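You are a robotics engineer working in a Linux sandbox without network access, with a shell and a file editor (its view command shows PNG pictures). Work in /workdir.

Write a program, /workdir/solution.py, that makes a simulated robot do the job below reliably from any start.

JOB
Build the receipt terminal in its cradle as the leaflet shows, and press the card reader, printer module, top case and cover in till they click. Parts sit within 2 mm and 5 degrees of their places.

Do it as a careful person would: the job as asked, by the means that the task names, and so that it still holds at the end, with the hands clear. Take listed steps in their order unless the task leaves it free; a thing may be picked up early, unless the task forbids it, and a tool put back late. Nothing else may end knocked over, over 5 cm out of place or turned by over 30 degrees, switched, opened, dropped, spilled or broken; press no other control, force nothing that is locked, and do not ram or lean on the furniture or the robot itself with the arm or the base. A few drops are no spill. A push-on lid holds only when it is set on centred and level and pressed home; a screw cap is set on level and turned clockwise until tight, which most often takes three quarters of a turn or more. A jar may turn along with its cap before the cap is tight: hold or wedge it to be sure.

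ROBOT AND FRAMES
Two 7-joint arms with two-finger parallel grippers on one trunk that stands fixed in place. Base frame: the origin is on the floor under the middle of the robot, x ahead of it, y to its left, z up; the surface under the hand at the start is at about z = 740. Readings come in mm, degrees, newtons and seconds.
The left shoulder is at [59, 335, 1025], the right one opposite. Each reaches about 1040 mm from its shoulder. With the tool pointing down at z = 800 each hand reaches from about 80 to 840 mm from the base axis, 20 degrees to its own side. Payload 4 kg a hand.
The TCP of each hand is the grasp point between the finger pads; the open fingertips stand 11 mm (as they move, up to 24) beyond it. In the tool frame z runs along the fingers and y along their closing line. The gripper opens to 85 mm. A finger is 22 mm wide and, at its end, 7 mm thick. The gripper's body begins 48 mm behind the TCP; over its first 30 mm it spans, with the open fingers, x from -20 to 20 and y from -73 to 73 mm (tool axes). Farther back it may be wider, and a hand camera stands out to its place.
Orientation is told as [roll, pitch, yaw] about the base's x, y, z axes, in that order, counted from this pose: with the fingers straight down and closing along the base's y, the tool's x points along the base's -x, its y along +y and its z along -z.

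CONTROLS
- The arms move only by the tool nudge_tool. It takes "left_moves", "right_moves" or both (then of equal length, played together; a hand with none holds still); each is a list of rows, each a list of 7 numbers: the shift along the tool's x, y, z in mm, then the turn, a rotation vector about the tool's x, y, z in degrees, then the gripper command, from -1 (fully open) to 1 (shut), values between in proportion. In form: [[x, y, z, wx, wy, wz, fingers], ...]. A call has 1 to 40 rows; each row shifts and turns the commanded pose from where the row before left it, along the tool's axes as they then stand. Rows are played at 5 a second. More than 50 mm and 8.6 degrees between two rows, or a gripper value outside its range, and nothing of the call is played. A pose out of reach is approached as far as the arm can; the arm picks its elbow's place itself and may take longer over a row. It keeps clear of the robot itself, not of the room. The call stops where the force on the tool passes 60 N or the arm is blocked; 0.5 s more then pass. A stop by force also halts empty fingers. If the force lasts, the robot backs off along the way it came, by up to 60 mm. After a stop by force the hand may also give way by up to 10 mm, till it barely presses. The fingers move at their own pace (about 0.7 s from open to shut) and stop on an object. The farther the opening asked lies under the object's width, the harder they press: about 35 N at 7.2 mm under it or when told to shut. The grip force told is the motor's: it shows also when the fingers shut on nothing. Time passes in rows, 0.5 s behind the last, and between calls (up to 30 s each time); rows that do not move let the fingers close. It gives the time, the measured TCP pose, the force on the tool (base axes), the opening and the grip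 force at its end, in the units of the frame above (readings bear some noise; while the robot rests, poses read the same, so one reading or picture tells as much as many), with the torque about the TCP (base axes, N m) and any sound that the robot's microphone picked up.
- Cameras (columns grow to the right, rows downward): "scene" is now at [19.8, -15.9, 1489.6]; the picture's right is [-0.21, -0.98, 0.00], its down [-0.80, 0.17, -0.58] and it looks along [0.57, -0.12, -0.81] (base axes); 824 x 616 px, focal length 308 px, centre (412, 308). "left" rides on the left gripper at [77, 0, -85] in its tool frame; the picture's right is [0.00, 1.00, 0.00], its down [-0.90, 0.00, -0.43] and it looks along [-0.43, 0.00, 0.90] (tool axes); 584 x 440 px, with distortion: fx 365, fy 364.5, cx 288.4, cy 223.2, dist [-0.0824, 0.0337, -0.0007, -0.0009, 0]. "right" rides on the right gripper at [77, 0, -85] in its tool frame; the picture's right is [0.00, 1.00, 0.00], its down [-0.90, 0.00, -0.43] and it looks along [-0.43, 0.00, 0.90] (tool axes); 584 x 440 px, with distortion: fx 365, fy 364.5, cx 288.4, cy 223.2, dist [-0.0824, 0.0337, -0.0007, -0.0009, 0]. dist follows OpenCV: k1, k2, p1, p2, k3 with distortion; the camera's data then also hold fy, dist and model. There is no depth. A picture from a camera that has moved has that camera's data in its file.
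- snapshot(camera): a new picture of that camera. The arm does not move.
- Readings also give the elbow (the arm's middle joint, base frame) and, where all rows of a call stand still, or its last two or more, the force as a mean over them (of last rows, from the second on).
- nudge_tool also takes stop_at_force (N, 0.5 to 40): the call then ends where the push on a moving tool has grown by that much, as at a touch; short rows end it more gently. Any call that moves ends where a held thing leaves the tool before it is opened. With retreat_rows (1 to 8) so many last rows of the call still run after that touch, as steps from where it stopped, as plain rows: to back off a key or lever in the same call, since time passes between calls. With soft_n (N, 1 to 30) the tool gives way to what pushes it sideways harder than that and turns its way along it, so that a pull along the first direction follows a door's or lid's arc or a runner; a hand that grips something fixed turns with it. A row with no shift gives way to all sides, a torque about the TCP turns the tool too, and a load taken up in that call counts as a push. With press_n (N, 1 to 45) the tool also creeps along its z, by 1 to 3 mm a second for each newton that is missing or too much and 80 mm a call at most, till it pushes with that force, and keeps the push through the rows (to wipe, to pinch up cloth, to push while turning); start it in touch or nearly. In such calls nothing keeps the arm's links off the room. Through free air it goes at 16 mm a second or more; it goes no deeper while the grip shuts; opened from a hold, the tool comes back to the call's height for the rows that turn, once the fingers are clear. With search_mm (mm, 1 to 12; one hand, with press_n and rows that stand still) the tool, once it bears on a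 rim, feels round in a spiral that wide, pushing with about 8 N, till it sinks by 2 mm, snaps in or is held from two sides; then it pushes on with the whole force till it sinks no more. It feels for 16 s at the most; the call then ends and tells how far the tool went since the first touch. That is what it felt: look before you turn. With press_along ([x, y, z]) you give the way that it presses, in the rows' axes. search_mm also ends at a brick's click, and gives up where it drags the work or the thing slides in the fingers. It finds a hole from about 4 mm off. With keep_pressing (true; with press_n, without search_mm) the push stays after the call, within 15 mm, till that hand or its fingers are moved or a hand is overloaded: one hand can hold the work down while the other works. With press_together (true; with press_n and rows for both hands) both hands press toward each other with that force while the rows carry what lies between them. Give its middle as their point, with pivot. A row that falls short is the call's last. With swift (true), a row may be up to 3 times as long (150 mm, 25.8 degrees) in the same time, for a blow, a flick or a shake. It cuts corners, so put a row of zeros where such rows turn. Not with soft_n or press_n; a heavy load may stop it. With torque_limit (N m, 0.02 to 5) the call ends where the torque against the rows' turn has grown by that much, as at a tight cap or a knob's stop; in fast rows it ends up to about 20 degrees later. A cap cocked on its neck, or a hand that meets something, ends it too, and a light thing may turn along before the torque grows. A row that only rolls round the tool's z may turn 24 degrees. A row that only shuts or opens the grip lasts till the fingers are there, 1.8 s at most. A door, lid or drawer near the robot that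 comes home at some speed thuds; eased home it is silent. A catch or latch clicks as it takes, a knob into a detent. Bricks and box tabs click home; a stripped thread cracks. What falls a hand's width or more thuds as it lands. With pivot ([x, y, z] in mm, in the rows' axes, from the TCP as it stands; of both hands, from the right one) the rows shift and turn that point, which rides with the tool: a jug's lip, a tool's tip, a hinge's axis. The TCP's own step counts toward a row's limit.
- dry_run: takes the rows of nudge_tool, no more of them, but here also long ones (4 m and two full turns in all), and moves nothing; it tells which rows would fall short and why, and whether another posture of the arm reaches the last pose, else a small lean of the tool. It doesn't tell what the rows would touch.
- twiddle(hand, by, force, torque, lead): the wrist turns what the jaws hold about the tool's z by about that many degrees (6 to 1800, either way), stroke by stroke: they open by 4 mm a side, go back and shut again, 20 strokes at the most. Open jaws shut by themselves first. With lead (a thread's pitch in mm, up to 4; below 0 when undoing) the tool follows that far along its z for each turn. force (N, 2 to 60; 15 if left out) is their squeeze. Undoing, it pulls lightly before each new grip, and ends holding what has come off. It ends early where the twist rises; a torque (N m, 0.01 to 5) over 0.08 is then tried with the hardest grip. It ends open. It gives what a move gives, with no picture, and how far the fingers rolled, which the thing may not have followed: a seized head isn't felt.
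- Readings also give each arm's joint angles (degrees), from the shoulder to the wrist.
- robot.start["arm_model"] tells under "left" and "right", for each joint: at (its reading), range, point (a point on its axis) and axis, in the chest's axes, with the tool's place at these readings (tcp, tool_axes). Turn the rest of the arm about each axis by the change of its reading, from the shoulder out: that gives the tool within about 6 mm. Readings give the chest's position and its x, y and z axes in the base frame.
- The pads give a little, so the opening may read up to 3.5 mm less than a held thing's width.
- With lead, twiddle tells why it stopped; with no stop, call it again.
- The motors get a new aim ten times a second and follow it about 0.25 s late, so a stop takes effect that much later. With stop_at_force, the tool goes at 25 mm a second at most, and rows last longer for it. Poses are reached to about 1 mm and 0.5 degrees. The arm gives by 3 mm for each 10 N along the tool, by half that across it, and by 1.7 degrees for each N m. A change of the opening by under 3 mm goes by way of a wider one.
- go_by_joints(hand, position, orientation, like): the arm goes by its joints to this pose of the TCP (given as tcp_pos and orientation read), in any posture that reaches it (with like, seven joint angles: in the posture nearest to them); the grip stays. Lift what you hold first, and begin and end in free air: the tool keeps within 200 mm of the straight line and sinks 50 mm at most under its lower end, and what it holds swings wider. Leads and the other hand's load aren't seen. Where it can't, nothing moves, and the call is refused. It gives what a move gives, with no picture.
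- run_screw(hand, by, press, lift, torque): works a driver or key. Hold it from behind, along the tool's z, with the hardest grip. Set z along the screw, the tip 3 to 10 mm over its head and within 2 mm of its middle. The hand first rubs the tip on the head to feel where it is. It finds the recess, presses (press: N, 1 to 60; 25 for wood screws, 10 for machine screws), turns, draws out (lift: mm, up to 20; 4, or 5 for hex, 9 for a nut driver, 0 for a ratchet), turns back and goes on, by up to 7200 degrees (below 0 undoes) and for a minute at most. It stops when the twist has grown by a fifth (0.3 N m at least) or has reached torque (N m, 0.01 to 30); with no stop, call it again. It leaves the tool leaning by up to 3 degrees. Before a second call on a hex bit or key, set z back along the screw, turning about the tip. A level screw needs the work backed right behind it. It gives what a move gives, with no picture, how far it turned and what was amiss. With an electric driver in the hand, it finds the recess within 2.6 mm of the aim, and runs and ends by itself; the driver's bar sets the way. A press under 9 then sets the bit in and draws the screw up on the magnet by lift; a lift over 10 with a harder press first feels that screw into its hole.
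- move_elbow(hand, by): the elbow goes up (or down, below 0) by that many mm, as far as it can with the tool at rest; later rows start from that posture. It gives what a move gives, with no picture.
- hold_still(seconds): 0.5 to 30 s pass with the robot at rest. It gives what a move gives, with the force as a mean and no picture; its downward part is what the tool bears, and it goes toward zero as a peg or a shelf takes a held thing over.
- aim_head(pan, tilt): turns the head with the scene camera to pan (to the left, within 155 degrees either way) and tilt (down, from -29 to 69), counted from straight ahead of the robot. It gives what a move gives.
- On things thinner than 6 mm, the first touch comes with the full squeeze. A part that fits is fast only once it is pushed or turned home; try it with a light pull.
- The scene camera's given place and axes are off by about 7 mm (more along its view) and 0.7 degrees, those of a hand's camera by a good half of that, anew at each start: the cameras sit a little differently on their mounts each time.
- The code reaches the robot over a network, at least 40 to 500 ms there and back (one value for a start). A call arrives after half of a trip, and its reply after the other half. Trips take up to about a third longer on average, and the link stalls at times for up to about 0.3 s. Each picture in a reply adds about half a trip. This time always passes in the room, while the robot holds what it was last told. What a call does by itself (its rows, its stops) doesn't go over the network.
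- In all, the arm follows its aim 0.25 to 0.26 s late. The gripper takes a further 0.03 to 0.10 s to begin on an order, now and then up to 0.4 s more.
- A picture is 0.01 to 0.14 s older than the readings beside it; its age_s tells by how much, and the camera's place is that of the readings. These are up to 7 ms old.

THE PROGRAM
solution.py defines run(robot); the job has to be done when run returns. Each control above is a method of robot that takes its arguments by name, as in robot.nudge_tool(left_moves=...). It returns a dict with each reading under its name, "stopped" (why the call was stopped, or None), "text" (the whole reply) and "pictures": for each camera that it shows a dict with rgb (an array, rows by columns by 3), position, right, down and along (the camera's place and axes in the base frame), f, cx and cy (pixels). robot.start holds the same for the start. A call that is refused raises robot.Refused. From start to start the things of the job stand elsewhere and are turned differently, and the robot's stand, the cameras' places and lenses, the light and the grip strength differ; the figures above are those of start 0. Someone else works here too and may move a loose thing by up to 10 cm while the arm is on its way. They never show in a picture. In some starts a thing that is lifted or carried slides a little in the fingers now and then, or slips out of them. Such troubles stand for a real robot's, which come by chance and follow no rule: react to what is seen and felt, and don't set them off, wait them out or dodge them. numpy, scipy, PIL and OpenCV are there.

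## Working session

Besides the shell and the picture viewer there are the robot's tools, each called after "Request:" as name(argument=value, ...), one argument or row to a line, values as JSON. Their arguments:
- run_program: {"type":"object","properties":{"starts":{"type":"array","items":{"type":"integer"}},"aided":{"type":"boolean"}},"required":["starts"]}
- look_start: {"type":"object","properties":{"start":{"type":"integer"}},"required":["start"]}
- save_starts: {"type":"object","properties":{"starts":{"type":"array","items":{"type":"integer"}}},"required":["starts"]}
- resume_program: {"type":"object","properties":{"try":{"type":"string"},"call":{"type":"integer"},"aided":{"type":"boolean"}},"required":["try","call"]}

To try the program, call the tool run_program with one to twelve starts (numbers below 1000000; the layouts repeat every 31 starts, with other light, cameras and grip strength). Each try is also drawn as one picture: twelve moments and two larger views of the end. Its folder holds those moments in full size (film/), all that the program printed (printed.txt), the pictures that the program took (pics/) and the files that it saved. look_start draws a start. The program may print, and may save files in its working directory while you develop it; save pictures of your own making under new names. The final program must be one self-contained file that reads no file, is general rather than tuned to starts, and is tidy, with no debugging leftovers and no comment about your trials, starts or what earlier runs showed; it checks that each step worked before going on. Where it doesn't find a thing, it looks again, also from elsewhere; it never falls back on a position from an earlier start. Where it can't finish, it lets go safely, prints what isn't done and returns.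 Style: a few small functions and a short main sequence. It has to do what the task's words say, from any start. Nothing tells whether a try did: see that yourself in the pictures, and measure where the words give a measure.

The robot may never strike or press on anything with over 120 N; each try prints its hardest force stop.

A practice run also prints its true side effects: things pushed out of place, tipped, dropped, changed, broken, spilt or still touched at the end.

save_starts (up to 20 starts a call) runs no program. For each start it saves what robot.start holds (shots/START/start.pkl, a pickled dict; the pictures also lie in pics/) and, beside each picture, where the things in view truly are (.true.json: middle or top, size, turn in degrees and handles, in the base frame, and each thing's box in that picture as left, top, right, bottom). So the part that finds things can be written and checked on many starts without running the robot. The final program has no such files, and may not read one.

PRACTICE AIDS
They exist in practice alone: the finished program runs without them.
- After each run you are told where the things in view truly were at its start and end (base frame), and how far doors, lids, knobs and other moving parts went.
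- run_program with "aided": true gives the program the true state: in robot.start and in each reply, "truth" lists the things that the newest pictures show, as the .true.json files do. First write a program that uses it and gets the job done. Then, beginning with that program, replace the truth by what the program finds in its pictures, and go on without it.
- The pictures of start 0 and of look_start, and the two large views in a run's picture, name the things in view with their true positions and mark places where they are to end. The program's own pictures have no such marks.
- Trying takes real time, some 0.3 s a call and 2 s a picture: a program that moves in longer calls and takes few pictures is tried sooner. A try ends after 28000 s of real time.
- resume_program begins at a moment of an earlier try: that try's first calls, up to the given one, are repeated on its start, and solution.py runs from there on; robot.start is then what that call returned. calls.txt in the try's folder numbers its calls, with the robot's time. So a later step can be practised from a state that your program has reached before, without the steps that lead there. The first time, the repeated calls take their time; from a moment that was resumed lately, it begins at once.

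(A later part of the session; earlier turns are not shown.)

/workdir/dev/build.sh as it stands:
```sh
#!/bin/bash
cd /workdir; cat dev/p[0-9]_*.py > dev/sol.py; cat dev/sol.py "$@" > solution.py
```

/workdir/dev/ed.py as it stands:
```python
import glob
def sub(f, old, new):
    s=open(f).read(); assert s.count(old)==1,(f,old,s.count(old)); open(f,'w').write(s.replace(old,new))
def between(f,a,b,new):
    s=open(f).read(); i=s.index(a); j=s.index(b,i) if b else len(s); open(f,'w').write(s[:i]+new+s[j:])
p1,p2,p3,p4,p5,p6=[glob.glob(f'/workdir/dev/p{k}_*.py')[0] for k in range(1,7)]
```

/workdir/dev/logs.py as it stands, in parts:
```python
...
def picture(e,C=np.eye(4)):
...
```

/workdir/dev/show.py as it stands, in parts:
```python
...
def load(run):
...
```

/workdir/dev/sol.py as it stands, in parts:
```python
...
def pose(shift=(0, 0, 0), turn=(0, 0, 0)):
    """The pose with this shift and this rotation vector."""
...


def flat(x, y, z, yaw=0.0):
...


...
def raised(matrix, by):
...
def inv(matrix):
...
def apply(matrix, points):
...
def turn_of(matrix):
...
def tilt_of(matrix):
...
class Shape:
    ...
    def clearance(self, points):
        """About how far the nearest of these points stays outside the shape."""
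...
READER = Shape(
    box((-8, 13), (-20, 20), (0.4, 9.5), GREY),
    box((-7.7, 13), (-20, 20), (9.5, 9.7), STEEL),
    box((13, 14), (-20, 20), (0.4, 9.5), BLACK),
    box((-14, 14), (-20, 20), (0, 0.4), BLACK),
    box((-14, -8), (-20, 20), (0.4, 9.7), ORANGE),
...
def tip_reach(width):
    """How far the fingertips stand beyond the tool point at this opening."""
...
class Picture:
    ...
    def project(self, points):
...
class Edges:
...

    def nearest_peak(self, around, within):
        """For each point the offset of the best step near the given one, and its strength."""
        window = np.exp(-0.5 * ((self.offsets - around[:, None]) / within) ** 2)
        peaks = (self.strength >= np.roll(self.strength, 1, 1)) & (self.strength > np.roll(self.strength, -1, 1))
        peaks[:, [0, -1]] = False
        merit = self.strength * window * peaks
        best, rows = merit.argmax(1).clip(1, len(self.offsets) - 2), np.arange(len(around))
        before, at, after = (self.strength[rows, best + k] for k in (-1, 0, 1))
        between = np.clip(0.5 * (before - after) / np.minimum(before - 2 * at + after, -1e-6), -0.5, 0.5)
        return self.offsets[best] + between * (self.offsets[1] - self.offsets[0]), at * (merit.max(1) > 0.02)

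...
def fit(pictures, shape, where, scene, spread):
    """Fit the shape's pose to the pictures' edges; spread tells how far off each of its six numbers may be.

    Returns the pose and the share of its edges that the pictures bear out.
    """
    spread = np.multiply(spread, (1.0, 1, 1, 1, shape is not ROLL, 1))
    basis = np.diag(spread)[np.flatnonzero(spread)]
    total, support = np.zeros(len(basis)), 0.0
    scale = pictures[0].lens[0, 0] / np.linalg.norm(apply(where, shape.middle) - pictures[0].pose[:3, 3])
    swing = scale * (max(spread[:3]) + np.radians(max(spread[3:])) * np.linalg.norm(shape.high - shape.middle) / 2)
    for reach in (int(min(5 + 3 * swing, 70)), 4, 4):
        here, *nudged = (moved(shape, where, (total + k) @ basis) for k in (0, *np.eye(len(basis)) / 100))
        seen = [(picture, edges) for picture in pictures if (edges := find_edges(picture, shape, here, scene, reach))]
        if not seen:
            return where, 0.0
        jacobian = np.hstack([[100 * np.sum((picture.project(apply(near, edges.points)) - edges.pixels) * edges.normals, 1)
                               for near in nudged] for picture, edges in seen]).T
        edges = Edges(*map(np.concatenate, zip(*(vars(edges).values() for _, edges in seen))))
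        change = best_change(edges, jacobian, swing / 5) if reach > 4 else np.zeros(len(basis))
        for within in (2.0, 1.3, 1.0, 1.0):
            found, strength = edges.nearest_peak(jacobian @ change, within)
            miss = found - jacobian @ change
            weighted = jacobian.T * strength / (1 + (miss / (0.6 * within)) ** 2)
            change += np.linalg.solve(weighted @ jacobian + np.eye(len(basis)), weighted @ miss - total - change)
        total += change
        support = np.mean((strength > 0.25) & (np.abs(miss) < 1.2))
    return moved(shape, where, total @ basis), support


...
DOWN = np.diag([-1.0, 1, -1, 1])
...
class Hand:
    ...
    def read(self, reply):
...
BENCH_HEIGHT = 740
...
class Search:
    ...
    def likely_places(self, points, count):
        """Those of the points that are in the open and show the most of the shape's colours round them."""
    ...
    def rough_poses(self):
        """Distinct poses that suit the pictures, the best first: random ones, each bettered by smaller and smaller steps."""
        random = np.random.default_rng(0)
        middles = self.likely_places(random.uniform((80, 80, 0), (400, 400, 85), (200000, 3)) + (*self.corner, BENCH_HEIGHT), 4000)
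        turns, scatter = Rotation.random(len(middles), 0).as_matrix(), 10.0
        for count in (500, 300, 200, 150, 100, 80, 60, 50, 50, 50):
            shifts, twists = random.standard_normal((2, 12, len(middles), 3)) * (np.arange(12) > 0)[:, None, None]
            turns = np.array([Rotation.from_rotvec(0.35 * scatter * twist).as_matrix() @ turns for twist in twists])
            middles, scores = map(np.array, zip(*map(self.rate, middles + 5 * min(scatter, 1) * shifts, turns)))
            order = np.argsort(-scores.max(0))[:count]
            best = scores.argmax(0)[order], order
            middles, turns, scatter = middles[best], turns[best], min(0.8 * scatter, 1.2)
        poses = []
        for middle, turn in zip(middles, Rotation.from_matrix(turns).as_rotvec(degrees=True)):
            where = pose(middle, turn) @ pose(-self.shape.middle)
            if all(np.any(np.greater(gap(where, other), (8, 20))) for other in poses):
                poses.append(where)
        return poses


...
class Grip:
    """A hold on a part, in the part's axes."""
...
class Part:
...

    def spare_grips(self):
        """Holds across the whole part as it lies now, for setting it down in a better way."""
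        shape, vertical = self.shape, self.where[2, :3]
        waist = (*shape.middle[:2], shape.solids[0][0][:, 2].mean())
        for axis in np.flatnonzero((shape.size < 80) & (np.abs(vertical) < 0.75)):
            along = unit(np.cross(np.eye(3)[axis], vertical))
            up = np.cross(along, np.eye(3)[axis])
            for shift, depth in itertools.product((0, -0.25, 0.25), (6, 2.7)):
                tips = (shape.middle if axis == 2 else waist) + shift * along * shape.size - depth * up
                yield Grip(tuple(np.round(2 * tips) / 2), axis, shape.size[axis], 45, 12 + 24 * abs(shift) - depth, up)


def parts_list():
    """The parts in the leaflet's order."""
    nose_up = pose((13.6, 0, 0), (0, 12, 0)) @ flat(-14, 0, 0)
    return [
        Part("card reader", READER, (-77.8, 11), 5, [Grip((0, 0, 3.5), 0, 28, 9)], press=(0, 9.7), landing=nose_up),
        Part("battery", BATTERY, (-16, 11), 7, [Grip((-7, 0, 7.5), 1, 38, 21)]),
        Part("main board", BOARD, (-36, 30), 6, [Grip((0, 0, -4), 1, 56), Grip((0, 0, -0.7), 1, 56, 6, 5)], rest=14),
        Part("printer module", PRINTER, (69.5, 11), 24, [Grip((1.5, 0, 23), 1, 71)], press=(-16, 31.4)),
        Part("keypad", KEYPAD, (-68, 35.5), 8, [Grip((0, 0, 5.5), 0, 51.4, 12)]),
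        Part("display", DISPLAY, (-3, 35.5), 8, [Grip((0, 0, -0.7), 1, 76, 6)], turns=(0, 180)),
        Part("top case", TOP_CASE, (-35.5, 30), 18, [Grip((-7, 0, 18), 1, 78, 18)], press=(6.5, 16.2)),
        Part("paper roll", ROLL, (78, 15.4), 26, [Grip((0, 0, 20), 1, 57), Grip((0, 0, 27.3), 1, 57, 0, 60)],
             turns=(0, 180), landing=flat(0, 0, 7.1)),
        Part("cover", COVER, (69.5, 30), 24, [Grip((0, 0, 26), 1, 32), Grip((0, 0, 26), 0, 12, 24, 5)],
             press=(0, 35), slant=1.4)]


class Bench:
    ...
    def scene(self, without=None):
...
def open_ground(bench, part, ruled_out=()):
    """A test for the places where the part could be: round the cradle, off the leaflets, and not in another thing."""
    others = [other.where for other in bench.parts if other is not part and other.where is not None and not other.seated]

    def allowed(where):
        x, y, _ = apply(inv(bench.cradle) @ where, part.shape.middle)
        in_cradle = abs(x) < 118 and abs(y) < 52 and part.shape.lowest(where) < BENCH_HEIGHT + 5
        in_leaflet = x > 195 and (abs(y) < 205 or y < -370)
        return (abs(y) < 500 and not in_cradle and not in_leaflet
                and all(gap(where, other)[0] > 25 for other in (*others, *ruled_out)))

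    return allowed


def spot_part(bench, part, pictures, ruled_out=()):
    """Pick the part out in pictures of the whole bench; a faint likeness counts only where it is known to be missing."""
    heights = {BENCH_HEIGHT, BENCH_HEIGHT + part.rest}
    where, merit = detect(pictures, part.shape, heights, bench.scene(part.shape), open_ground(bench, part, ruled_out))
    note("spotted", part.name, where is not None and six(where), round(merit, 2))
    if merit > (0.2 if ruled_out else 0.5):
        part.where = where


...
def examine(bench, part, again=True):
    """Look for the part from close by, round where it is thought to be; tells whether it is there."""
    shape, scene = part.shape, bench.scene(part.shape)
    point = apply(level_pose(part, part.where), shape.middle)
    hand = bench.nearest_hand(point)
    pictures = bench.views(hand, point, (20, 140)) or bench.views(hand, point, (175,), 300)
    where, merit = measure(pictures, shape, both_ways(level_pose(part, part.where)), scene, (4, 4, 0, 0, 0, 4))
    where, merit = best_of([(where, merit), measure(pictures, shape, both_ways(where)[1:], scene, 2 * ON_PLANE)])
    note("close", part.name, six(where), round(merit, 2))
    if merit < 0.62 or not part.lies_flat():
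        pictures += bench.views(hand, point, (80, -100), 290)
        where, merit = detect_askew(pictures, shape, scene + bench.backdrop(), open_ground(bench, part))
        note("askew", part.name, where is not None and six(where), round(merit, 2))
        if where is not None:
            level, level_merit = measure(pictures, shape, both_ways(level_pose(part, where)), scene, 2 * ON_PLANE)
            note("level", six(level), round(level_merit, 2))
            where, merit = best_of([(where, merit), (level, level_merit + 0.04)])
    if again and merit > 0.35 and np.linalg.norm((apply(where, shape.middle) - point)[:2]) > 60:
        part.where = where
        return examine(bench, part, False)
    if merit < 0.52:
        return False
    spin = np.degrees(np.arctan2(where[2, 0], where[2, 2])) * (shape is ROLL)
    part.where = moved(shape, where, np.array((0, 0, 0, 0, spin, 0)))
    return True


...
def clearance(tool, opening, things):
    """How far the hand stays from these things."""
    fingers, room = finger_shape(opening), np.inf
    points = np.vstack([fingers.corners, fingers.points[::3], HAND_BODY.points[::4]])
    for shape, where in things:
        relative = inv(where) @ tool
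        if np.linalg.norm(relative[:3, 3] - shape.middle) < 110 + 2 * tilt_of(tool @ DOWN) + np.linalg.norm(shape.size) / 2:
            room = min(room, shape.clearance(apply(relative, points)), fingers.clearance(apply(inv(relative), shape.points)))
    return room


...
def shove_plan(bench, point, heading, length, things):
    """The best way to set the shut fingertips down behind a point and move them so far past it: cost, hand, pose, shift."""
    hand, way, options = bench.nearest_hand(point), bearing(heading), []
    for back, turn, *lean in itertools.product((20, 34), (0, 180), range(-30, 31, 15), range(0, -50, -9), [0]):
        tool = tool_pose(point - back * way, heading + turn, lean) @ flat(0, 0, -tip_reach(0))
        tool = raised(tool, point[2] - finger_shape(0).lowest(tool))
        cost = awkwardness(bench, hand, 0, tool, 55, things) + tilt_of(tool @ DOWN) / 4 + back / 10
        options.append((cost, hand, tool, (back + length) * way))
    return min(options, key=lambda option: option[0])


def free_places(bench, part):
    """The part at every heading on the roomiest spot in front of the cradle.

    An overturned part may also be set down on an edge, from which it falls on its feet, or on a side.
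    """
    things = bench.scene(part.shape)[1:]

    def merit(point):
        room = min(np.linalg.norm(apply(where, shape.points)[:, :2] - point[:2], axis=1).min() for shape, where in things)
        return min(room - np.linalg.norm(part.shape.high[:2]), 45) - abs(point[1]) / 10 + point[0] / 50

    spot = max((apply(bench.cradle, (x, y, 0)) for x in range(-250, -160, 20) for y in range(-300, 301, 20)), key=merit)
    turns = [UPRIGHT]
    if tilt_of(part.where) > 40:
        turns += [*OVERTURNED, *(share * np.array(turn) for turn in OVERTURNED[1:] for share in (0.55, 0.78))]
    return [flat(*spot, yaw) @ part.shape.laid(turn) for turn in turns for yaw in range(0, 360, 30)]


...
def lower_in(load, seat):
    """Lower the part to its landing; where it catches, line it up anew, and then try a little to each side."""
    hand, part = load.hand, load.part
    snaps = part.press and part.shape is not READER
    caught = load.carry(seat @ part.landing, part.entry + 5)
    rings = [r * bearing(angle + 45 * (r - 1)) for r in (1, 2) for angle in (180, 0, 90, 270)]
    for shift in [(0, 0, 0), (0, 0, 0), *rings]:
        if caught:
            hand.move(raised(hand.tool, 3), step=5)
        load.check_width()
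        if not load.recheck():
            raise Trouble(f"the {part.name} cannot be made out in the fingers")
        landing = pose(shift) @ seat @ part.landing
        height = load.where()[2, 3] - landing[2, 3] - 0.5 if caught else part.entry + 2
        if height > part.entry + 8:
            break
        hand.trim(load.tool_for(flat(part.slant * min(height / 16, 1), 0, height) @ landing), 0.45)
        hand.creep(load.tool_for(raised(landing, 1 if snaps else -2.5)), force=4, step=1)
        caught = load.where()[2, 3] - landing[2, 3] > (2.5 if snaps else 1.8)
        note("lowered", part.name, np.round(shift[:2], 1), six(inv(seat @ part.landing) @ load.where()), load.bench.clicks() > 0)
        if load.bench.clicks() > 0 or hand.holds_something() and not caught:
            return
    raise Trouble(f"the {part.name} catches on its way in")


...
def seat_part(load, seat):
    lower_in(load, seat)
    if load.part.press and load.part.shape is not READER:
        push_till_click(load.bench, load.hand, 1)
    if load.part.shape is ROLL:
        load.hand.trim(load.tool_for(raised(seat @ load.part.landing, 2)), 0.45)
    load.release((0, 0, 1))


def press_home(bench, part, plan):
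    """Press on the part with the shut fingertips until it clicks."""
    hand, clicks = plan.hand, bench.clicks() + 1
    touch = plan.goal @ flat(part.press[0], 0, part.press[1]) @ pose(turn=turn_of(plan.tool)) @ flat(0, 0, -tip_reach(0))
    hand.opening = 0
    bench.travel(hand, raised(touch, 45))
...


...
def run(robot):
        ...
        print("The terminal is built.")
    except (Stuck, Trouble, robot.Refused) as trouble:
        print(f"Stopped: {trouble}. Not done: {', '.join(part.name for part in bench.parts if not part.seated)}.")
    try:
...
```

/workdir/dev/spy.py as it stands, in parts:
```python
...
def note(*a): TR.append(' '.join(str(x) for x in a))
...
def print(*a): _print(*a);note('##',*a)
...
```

```bash
cd /workdir; for s in 5 62; do grep "plan cover" -A90 runs/028_start$s/trace.txt | grep -v "  fit" | cut -c1-170; echo; done; bash dev/sum.sh 028_start5 | cut -c1-250
```

```text
## plan cover right 5 Grip [ 0  0 26] 0 [ 0. -0.  0.] [ 0. -0.  0.] seat
676 r 33 699.2 -337.7 873.5 | -0.2 0.3 61.1 F -0.5 -0.2 -0.3 w 35.6  
678 pic 141 right [ 699.8 -338.3  873.8] F [-0.03, 0.12, 0.21]
679 r 4 696.6 -338.2 804.8 | 0.1 -0.2 60.6 F 0.0 -0.2 -0.1 w 21.6  
680 r 8 stop_a=6 696.6 -338.7 788.8 | 0.1 -0.2 60.5 F 0.7 -0.4 0.3 w 21.6  
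681 r 1 699.1 -337.2 789.7 | 0.1 -0.1 60.6 F -0.1 0.7 0.2 w 21.6  
682 r 1 699.8 -336.3 790.3 | 0.0 0.2 60.9 F -0.1 0.5 0.0 w 11.9  
684 pic 142 right [ 699.8 -336.4  790.3] F [0.02, 0.3, 0.07]
685 r 6 701.5 -337.4 874.3 | 0.0 0.2 60.9 F 0.6 -0.4 0.0 w 11.9  
686 r 27 665.5 -91.5 874.8 | 0.1 0.1 -90.4 F -0.4 -0.7 -0.2 w 11.9  
687 r 7 stop_a=4 666.0 -91.2 848.2 | 0.0 0.1 -90.1 F -0.7 -0.1 -0.6 w 11.9  
689 pic 143 right [666.2 -91.3 848.7] F [0.23, -0.16, -0.38]
## TRUTH terminal printer module [665.0, -90.0, 767.0] -90.0 [751.0, 783.0] {'tilt': 0}
## TRUTH top case [559.0, -90.0, 786.0] -90.0 [770.0, 802.0] {'tilt': 0}
## TRUTH printer cover [665.0, -90.0, 811.0] -90.0 [793.0, 830.0] {'tilt': 1}
## TRUTH bottom case [595.0, -90.0, 765.0] -90.0 [748.0, 782.0] {'tilt': 0}
## EST [664.97 -90.7  798.4   -0.1    0.    -0.07] case [595.32 -90.65 740.     0.     0.    -0.05]
691 pic 144 right [666.1 -91.3 848.6] F [0.08, 0.04, -0.25]
in hand [ 0.52  0.13 -4.23 -1.76 -0.18 -0.06] 0.79
692 r 1 666.6 -92.3 851.4 | -0.1 1.7 -90.1 F 0.2 0.1 -0.3 w 11.9  
693 r 1 667.7 -94.0 850.2 | -0.4 2.3 -90.1 F 0.5 -0.5 -0.8 w 11.9  
694 r 1 667.7 -93.5 850.6 | 0.1 2.1 -90.1 F -0.2 -0.5 0.8 w 11.9  
695 r 1 668.2 -93.3 850.5 | -0.5 1.8 -89.6 F 0.2 -0.6 -0.3 w 11.9  
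696 r 26 stop_a=4 665.2 -91.7 829.2 | 0.1 2.0 -90.1 F -0.5 0.8 1.5 w 11.9 FORCE 
698 pic 145 right [665.2 -91.7 829.2] F [0.32, -0.11, 0.72]
## TRUTH terminal printer module [664.0, -90.0, 767.0] -90.0 [751.0, 783.0] {'tilt': 0}
## TRUTH top case [559.0, -90.0, 786.0] -90.0 [770.0, 802.0] {'tilt': 0}
## TRUTH printer cover [664.0, -89.0, 792.0] -90.0 [774.0, 810.0] {'tilt': 1}
## TRUTH bottom case [595.0, -90.0, 765.0] -90.0 [748.0, 782.0] {'tilt': 0}
## EST [664.59 -89.34 774.73   0.14  -0.28  -0.21] case [595.32 -90.65 740.     0.     0.    -0.05]
lowered cover [0 0] [-0.23  1.38  4.73  0.14 -0.28 -0.15] False
699 r 1 664.3 -91.7 831.6 | 0.1 2.1 -90.1 F 1.3 0.0 -0.8 w 11.9  
701 pic 146 right [664.4 -91.9 831.6] F [0.17, 0.1, -0.29]
in hand [-0.01 -0.47 -0.24  0.5  -0.35  0.04] 0.78
702 r 1 667.4 -93.4 831.3 | -0.4 2.3 -89.6 F 0.7 0.0 0.1 w 11.9  
703 r 1 666.9 -93.0 833.3 | 0.0 1.6 -90.1 F -0.8 -1.0 -0.4 w 11.9  
704 r 1 666.8 -92.9 829.7 | -0.4 2.3 -90.1 F 0.1 -0.4 0.2 w 11.9  
705 r 1 665.1 -92.5 832.3 | 0.0 1.6 -90.1 F -0.3 0.2 -0.2 w 11.9  
706 r 7 stop_a=4 665.7 -92.2 824.7 | -0.3 1.9 -89.6 F -1.7 1.4 1.6 w 11.9  snap
708 pic 147 right [666.  -92.5 824.7] F [-1.06, 1.22, 1.78]
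## TRUTH terminal printer module [664.0, -90.0, 767.0] -90.0 [751.0, 783.0] {'tilt': 0}
## TRUTH top case [559.0, -90.0, 786.0] -90.0 [770.0, 803.0] {'tilt': 0}
## TRUTH printer cover [665.0, -90.0, 788.0] -90.0 [770.0, 805.0] {'tilt': 0}
## TRUTH bottom case [595.0, -90.0, 765.0] -90.0 [748.0, 782.0] {'tilt': 0}
## EST [664.91 -90.28 770.23  -0.06   0.11   0.24] case [595.32 -90.65 740.     0.     0.    -0.05]
lowered cover [0 0] [ 0.09  0.44  0.23 -0.06  0.11  0.29] True
709 r 1 665.8 -92.6 824.2 | -0.4 2.1 -89.8 F 0.4 -0.2 0.9 w 17.9  
710 r 6 665.8 -91.7 868.7 | -0.3 2.1 -89.7 F -0.6 0.7 0.2 w 17.9  
711 r 6 679.1 -73.9 914.3 | -0.3 -0.1 -133.0 F 0.1 -0.3 -0.7 w 84.7  
712 r 1 681.7 -74.1 918.1 | 0.1 0.2 -132.9 F 0.3 -0.6 0.3 w 84.7  
714 pic 148 right [681.4 -74.3 917.9] F [-0.26, -0.13, 0.02]
715 r 15 643.0 -85.7 918.5 | 0.2 -0.2 -13.0 F 0.3 0.5 -0.4 w 84.7  
717 pic 149 right [642.9 -85.3 918.1] F [-0.29, -0.07, -0.24]
inspect cover [ 0.28 -0.08  0.25 -0.2   0.13  0.06] 0.93 case [ 0.23 -0.24  0.    0.    0.    0.13]
## The terminal is built.
720 r 12 399.3 -439.2 964.4 | -0.1 -0.1 -40.0 F 0.6 1.0 -0.5 w 84.7  
721 r 1 401.1 -440.3 958.4 | -0.2 0.0 -39.9 F -0.2 -0.1 -0.9 w 84.7  

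## plan cover right 5 Grip [ 0  0 26] 0 [ 0. -0.  0.] [ 0. -0.  0.] seat
369 r 11 700.9 -300.1 873.2 | -0.1 -0.3 -114.3 F 0.6 1.2 -0.1 w 35.7  
371 pic 79 right [ 700.9 -300.1  873.3] F [0.0, -0.05, 0.2]
372 r 4 700.4 -300.5 805.0 | -0.1 0.2 -114.6 F -0.2 -0.3 0.5 w 21.6  
373 r 8 stop_a=6 700.3 -300.5 789.1 | -0.1 0.2 -114.6 F -0.4 -0.7 0.9 w 21.6  
374 r 1 700.1 -300.4 790.3 | 0.1 -0.3 -114.1 F 0.5 -0.5 0.5 w 21.6  
375 r 1 700.4 -300.4 790.6 | 0.2 -0.2 -114.1 F 0.0 -1.0 0.4 w 12.2  
377 pic 80 right [ 700.3 -300.4  790.6] F [0.29, -0.21, 0.45]
378 r 6 701.0 -301.1 875.7 | 0.0 -0.3 -114.1 F -0.3 0.0 -1.3 w 12.2  
379 r 5 666.5 -139.9 874.2 | 0.1 -0.4 -90.2 F 0.2 -0.1 -0.6 w 12.2  
380 r 7 stop_a=4 665.2 -138.2 850.0 | 0.1 -0.2 -90.3 F -0.1 0.2 0.2 w 12.2  
382 pic 81 right [ 665.2 -138.3  850.5] F [-0.02, 0.01, -0.21]
## TRUTH terminal printer module [664.0, -139.0, 767.0] -90.0 [751.0, 783.0] {'tilt': 0}
## TRUTH top case [559.0, -139.0, 786.0] -90.0 [770.0, 802.0] {'tilt': 0}
## TRUTH printer cover [664.0, -137.0, 817.0] -90.0 [800.0, 835.0] {'tilt': 0}
## TRUTH bottom case [595.0, -139.0, 765.0] -90.0 [748.0, 782.0] {'tilt': 0}
## EST [ 663.91 -138.83  799.9     0.      0.1    -0.4 ] case [ 594.22 -138.82  740.      0.      0.     -0.15]
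384 pic 82 right [ 665.2 -138.3  850.4] F [-0.03, 0.04, -0.19]
in hand [-0.1   1.45  0.35 -0.91  0.6   0.12] 0.81
385 r 1 665.7 -139.8 846.6 | 0.3 -0.3 -89.9 F 0.6 1.1 -0.5 w 12.2  
386 r 1 666.6 -139.5 847.1 | 0.5 -0.3 -90.3 F 0.7 -0.6 0.5 w 12.2  
387 r 26 stop_a=4 664.6 -138.8 824.5 | 0.3 -0.4 -90.2 F 0.2 -0.1 0.7 w 12.2 FORCE 
389 pic 83 right [ 664.6 -139.   824.8] F [0.07, 0.25, 0.88]
## TRUTH terminal printer module [664.0, -139.0, 767.0] -90.0 [751.0, 783.0] {'tilt': 0}
## TRUTH top case [559.0, -139.0, 786.0] -90.0 [770.0, 802.0] {'tilt': 0}
## TRUTH printer cover [664.0, -138.0, 792.0] -90.0 [774.0, 809.0] {'tilt': 0}
## TRUTH bottom case [595.0, -139.0, 765.0] -90.0 [748.0, 782.0] {'tilt': 0}
## EST [ 663.5  -138.31  774.2     0.2    -0.1     0.26] case [ 594.22 -138.82  740.      0.      0.     -0.15]
lowered cover [0 0] [-0.22  0.7   4.2   0.2  -0.1   0.41] False
390 r 1 665.0 -139.4 827.5 | 0.0 0.6 -89.5 F 0.0 0.7 -0.6 w 12.2  
392 pic 84 right [ 664.8 -139.4  827.7] F [0.35, -0.07, -0.41]
in hand [-0.12  0.27  0.19 -0.86  0.24 -0.08] 0.75
393 r 1 664.9 -139.2 827.6 | 0.1 -0.1 -89.9 F -0.6 0.0 0.5 w 12.2  
394 r 1 666.1 -139.4 827.2 | 0.1 -0.1 -90.0 F 0.3 0.2 -0.4 w 12.2  
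395 r 1 665.9 -139.3 827.1 | 0.0 -0.6 -90.5 F 0.3 -0.2 -0.6 w 12.2  
396 r 6 stop_a=4 665.3 -139.6 821.9 | 0.2 -0.2 -90.0 F 1.0 -1.1 0.7 w 12.2  
398 pic 85 right [ 665.2 -139.5  821.9] F [0.61, -2.3, 1.01]
## TRUTH terminal printer module [664.0, -139.0, 767.0] -90.0 [751.0, 783.0] {'tilt': 0}
## TRUTH top case [559.0, -139.0, 786.0] -90.0 [770.0, 802.0] {'tilt': 0}
## TRUTH printer cover [664.0, -139.0, 789.0] -90.0 [771.0, 806.0] {'tilt': 0}
## TRUTH bottom case [595.0, -139.0, 765.0] -90.0 [748.0, 782.0] {'tilt': 0}
## EST [ 663.94 -139.42  771.3    -0.1    -0.     -0.14] case [ 594.22 -138.82  740.      0.      0.     -0.15]
lowered cover [0 0] [ 0.22 -0.42  1.3  -0.1  -0.    0.02] False
399 r 7 665.4 -139.9 820.7 | 0.1 -0.2 -90.0 F 1.6 -2.4 -1.0 w 12.2  snap
pushed [ 665.4  -139.9   820.7   127.13  127.13   -0.11] True
400 r 1 664.9 -138.1 821.1 | 0.7 0.1 -89.6 F -0.6 -0.7 0.2 w 17.8  
401 r 6 665.4 -137.8 867.3 | 0.7 0.1 -89.6 F 0.8 0.8 0.3 w 17.8  
402 r 6 678.8 -123.3 918.4 | 0.2 0.3 -136.8 F -0.7 0.8 0.2 w 84.9  
404 pic 86 right [ 678.5 -123.2  919.4] F [-0.12, -0.55, -0.1]
405 r 15 641.9 -132.2 916.2 | 0.2 -0.1 -16.8 F 0.0 -0.4 -0.2 w 84.9  
407 pic 87 right [ 641.9 -132.   916.4] F [-0.15, 0.1, -0.1]
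inspect cover [ 0.15  1.94  0.47 -0.21  0.34 -0.38] 0.91 case [-0.45 -1.81  0.    0.    0.    0.29]
## The terminal is built.
410 r 11 398.8 -440.0 961.3 | -0.2 0.1 -40.0 F -0.1 0.2 -0.3 w 84.9  

== 028_start5

card l3  L(0.5,-0.4,0.4) F(0.3)! I(-0.1,0.1,0.0 t0.5 s0.91 c0.1,-0.0)
batte l0  SLID(0.7,-0.7,-0.7,-0.5,-0.1,-0.4 s0.98) L(0.5,-0.7,0.1) I(0.3,-0.4,-0.2 t0.7 s0.86 c0.0,-0.7)
main l0  L(1.9,0.2,3.9) L(-1.0,0.0,-0.4) I(-0.7,-0.6,-0.3 t0.7 s0.77 c0.4,-0.6)
print r0 
  ## Starting again: the printer module has slipped out. #0p46 ASKEW(688.4,-165.2,745.0,14.7,12.2,-98.6 m0.78) lv0.53
print r10 STAGE [1.5 0. 23. ] 1 [17. -3. 0.] [0. -0. 0.] [385.22 10.14 740. 0. 0. 0. ] SLID(1.2,-1.0,-2.6,-1.2,-1.6,0.1 s0.77)
print r0  I(-0.5,-0.5,0.5 t0.2 s0.78 c0.4,-0.6) L(-0.1,-0.1,2.1) P! I(1.1,-0.2,1.1 t1.6 s0.67 c0.9,-0.5)
keypa r0 
  ## Starting again: the keypad has slipped out. #1p66 ASKEW(557.4,-158.9,760.6,35.4,27.1,-105.8 m0.84) lv0.34
keypa r17 STAGE [0. 0. 5.5] 0 [36. -12. 0.] [0. -0. 0.] [385.17 9.64 740. 0. 0. 0. ]
  ## Starting again: the keypad has slipped out. #2p72 ASKEW(431.4,-28.4,740.4,-0.1,-0.2,-29.7 m0.89) lv0.89
keypa l3  L(0.9,-1.4,6.7) L(0.1,-0.5,7.0) L(-1.8,0.2,1.0) I(0.2,-0.1,0.1 t0.3 s0.87 c-0.5,-0.2)
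displ r0 
  ## Starting again: the display has slipped out. #3p89 ASKEW(418.7,-284.6,740.2,0.5,-0.6,102.7 m0.82) lv0.82
displ r0  I(0.1,-0.2,0.4 t1.3 s0.86 c-0.2,-0.2)
  ## Starting again: the display has slipped out. #4p97 ASKEW(531.3,-162.2,751.0,17.3,17.9,-85.8 m0.86) lv0.53
displ r15 STAGE [0. 0. -0.7] 1 [23. 1. -0.] [0. -0. 0.] [385.17 9.64 740. 0. 0. 0. ]
displ r0  I(0.0,-0.3,0.7 t1.2 s0.87 c-0.5,-0.2)
  ## Starting again: the display has slipped out. #5p110 ASKEW(383.0,26.8,739.4,-0.2,-0.6,-30.5 m0.82) lv0.84
displ r0  I(0.0,-0.3,0.8 t1.1 s0.86 c-0.6,-0.2) L(0.3,1.1,0.7) I(-0.3,0.3,0.8 t0.3 s0.85 c-0.4,0.3)
top r0  L(-0.5,0.5,1.2) P! I(-0.4,0.1,0.6 t0.2 s0.83 c0.1,-0.1)
paper l38 STAGE [0. 0. 9.] 1 [-23. -19. 0.] [15. -26. 0.] [405.17 9.64 740. -0. -0. -150. ] SLID(2.4,1.3,0.3,-0.0,0.0,-0.1 s0.92)
paper r0  L(-0.6,0.8,1.1) I(-0.1,0.0,0.4 t0.3 s0.97 c0.2,-0.3)
cover r5 
  ## TRUTH terminal printer module [665.0, -90.0, 767.0] -90.0 [751.0, 783.0] {'tilt': 0}
  ## TRUTH top case [559.0, -90.0, 786.0] -90.0 [770.0, 802.0] {'tilt': 0}
  ## TRUTH printer cover [665.0, -90.0, 811.0] -90.0 [793.0, 830.0] {'tilt': 1}
  ## TRUTH bottom case [595.0, -90.0, 765.0] -90.0 [748.0, 782.0] {'tilt': 0}
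  ## EST [664.97 -90.7 798.4 -0.1 0. -0.07] case [595.32 -90.65 740. 0. 0. -0.05] SLID(0.5,0.1,-4.2,-1.8,-0.2,-0.1 s0.79)
  ## TRUTH terminal printer module [664.0, -90.0, 767.0] -90.0 [751.0, 783.0] {'tilt': 0}
  ## TRUTH top case [559.0, -90.0, 786.0] -90.0 [770.0, 802.0] {'tilt': 0}
  ## TRUTH printer cover [664.0, -89.0, 792.0] -90.0 [774.0, 810.0] {'tilt': 1}
  ## TRUTH bottom case [595.0, -90.0, 765.0] -90.0 [748.0, 782.0] {'tilt': 0}
  ## EST [664.59 -89.34 774.73 0.14 -0.28 -0.21] case [595.32 -90.65 740. 0. 0. -0.05] L(-0.2,1.4,4.7)
  ## TRUTH terminal printer module [664.0, -90.0, 767.0] -90.0 [751.0, 783.0] {'tilt': 0}
  ## TRUTH top case [559.0, -90.0, 786.0] -90.0 [770.0, 803.0] {'tilt': 0}
  ## TRUTH printer cover [665.0, -90.0, 788.0] -90.0 [770.0, 805.0] {'tilt': 0}
  ## TRUTH bottom case [595.0, -90.0, 765.0] -90.0 [748.0, 782.0] {'tilt': 0}
  ## EST [664.91 -90.28 770.23 -0.06 0.11 0.24] case [595.32 -90.65 740. 0. 0. -0.05] L(0.1,0.4,0.2)! I(0.3,-0.1,0.2 t0.2 s0.93 c0.2,-0.2)
  ## The terminal is built.
```

```bash
cd /workdir; PYTHONPATH=dev python - <<'E'
from ed import *
sub(p5,"Grip((0, 0, 26), 0, 12, 24, 5)","Grip((0, 0, 26), 0, 12, 24, 15)")
sub(p5,"""    def spare_grips(self):""","""    def clicks_in_grip(self):
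        \"\"\"Whether it is pressed home while still held; the card reader is let go first.\"\"\"
        return bool(self.press) and self.shape is not READER

    def spare_grips(self):""")
sub(p6,"    snaps = part.press and part.shape is not READER\n","    aim, limit = (1, 2.5) if part.clicks_in_grip() else (-2.5, 1.8)\n")
sub(p6,"raised(landing, 1 if snaps else -2.5)","raised(landing, aim)")
sub(p6,"> (2.5 if snaps else 1.8)","> limit")
sub(p6,"    if load.part.press and load.part.shape is not READER:","    if load.part.clicks_in_grip():")
E
cat > dev/final.sh <<'E'
#!/bin/bash
cd /workdir; cat dev/p[0-9]_*.py | grep -v '^ *note(' > ${1:-solution.py}
E
bash dev/final.sh /tmp/final.py; cat > dev/lint.py <<'E'
import ast,sys,collections
s=open(sys.argv[1]).read();t=ast.parse(s)
for i,l in enumerate(s.split('\n'),1):
    if len(l)>120: print('long',i,len(l),l.strip()[:60])
use=collections.Counter()
for n in ast.walk(t):
    if isinstance(n,ast.Name) and isinstance(n.ctx,ast.Load): use[n.id]+=1
    if isinstance(n,ast.Attribute) and isinstance(n.ctx,ast.Load): use[n.attr]+=1
for n in ast.walk(t):
    if isinstance(n,(ast.FunctionDef,ast.ClassDef)) and not use[n.name] and not n.name.startswith('__'): print('unused def',n.name)
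    if isinstance(n,ast.Name) and isinstance(n.ctx,ast.Store) and not use[n.id] and n.id!='_': print('unused name',n.id,n.lineno)
    if isinstance(n,ast.Attribute) and isinstance(n.ctx,ast.Store) and not use[n.attr]: print('unused attr',n.attr)
    if isinstance(n,ast.alias) and not use[n.asname or n.name]: print('unused import',n.name)
    if isinstance(n,ast.FunctionDef):
        ld={m.id for m in ast.walk(n) if isinstance(m,ast.Name) and isinstance(m.ctx,ast.Load)}
        for a in [a.arg for a in n.args.args]+[m.id for m in ast.walk(n) if isinstance(m,ast.Name) and isinstance(m.ctx,ast.Store)]:
            if a not in ld and a not in('_','self'): print('unused local',n.name,a)
        if n.end_lineno-n.lineno>24: print('big',n.name,n.end_lineno-n.lineno+1)
import builtins
defs={n.name for n in ast.walk(t) if isinstance(n,(ast.FunctionDef,ast.ClassDef))}|{n.id for n in ast.walk(t) if isinstance(n,ast.Name) and isinstance(n.ctx,ast.Store)}|{n.arg for n in ast.walk(t) if isinstance(n,ast.arg)}|{n.asname or n.name for n in ast.walk(t) if isinstance(n,ast.alias)}|{n.name for n in ast.walk(t) if isinstance(n,ast.ExceptHandler)}
print('undefined',{n.id for n in ast.walk(t) if isinstance(n,ast.Name)}-defs-set(dir(builtins)),'lines',len(s.split('\n')))
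E
python dev/lint.py /tmp/final.py
```

```text
long 439 123 jacobian = np.hstack([[100 * np.sum((picture.project(apply(n
long 817 125 """Distinct poses that suit the pictures, the best first: ra
long 819 131 middles = self.likely_places(random.uniform((80, 80, 0), (40
long 998 121 others = [other.where for other in bench.parts if other is n
long 1011 121 """Pick the part out in pictures of the whole bench; a faint
long 1108 124 if np.linalg.norm(relative[:3, 3] - shape.middle) < 110 + 2 
long 1109 125 room = min(room, shape.clearance(apply(relative, points)), f
long 1149 124 """The best way to set the shut fingertips down behind a poi
long 1167 122 room = min(np.linalg.norm(apply(where, shape.points)[:, :2] 
long 1353 121 touch = plan.goal @ flat(part.press[0], 0, part.press[1]) @ 
big find_edges 30
big fit 27
unused def run
undefined set() lines 1499
```

```bash
cd /workdir; PYTHONPATH=dev python - <<'E'
from ed import *
sub(p2,"""        jacobian = np.hstack([[100 * np.sum((picture.project(apply(near, edges.points)) - edges.pixels) * edges.normals, 1)
                               for near in nudged] for picture, edges in seen]).T
""","""        jacobian = 100 * np.hstack([[edges.shifts(picture, near) for near in nudged] for picture, edges in seen]).T
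""")
sub(p2,"""    def nearest_peak(self""","""    def shifts(self, picture, where):
        \"\"\"How far each point moves along its normal with the shape at this pose.\"\"\"
        return np.sum((picture.project(apply(where, self.points)) - self.pixels) * self.normals, 1)

    def nearest_peak(self""")
sub(p4,'''"""Distinct poses that suit the pictures, the best first: random ones, each bettered by smaller and smaller steps."""''','''"""Distinct poses that suit the pictures, the best first: random ones, bettered by ever smaller steps."""''')
sub(p4,"""        middles = self.likely_places(random.uniform((80, 80, 0), (400, 400, 85), (200000, 3)) + (*self.corner, BENCH_HEIGHT), 4000)
""","""        points = random.uniform((80, 80, 0), (400, 400, 85), (200000, 3)) + (*self.corner, BENCH_HEIGHT)
        middles = self.likely_places(points, 4000)
""")
sub(p5,"""    others = [other.where for other in bench.parts if other is not part and other.where is not None and not other.seated]
""","""    others = [other.where for other in bench.parts if not (other is part or other.where is None or other.seated)]
""")
sub(p5,'''"""Pick the part out in pictures of the whole bench; a faint likeness counts only where it is known to be missing."""''','''"""Pick the part out in pictures of the whole bench; a faint likeness counts only once it has gone missing."""''')
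sub(p5,"""    for shape, where in things:
        relative = inv(where) @ tool
        if np.linalg.norm(relative[:3, 3] - shape.middle) < 110 + 2 * tilt_of(tool @ DOWN) + np.linalg.norm(shape.size) / 2:
            room = min(room, shape.clearance(apply(relative, points)), fingers.clearance(apply(inv(relative), shape.points)))
""","""    span = 110 + 2 * tilt_of(tool @ DOWN)
    for shape, where in things:
        seen = inv(where) @ tool
        if np.linalg.norm(seen[:3, 3] - shape.middle) < span + np.linalg.norm(shape.size) / 2:
            room = min(room, shape.clearance(apply(seen, points)), fingers.clearance(apply(inv(seen), shape.points)))
""")
sub(p5,'''"""The best way to set the shut fingertips down behind a point and move them so far past it: cost, hand, pose, shift."""''','''"""The best way to set the shut fingertips down behind a point and go so far past it: cost, hand, pose, shift."""''')
sub(p5,"""    things = bench.scene(part.shape)[1:]

    def merit(point):
        room = min(np.linalg.norm(apply(where, shape.points)[:, :2] - point[:2], axis=1).min() for shape, where in things)
""","""    outlines = np.vstack([apply(where, shape.points)[:, :2] for shape, where in bench.scene(part.shape)[1:]])

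    def merit(point):
        room = np.linalg.norm(outlines - point[:2], axis=1).min()
""")
sub(p6,"""    touch = plan.goal @ flat(part.press[0], 0, part.press[1]) @ pose(turn=turn_of(plan.tool)) @ flat(0, 0, -tip_reach(0))
""","""    touch = plan.goal @ pose((part.press[0], 0, part.press[1]), turn_of(plan.tool)) @ flat(0, 0, -tip_reach(0))
""")
sub(p5,"""(175,), 300)
""","""(175,), 300)
    if not pictures:
        return False
""")
sub(p6,"    except (Stuck, Trouble, robot.Refused) as trouble:\n","    except Exception as trouble:\n        note(traceback.format_exc())\n")
E
bash dev/final.sh /tmp/final.py; python dev/lint.py /tmp/final.py;  bash dev/build.sh dev/spy.py
```

```text
big find_edges 30
big fit 26
unused def run
undefined set() lines 1506
```

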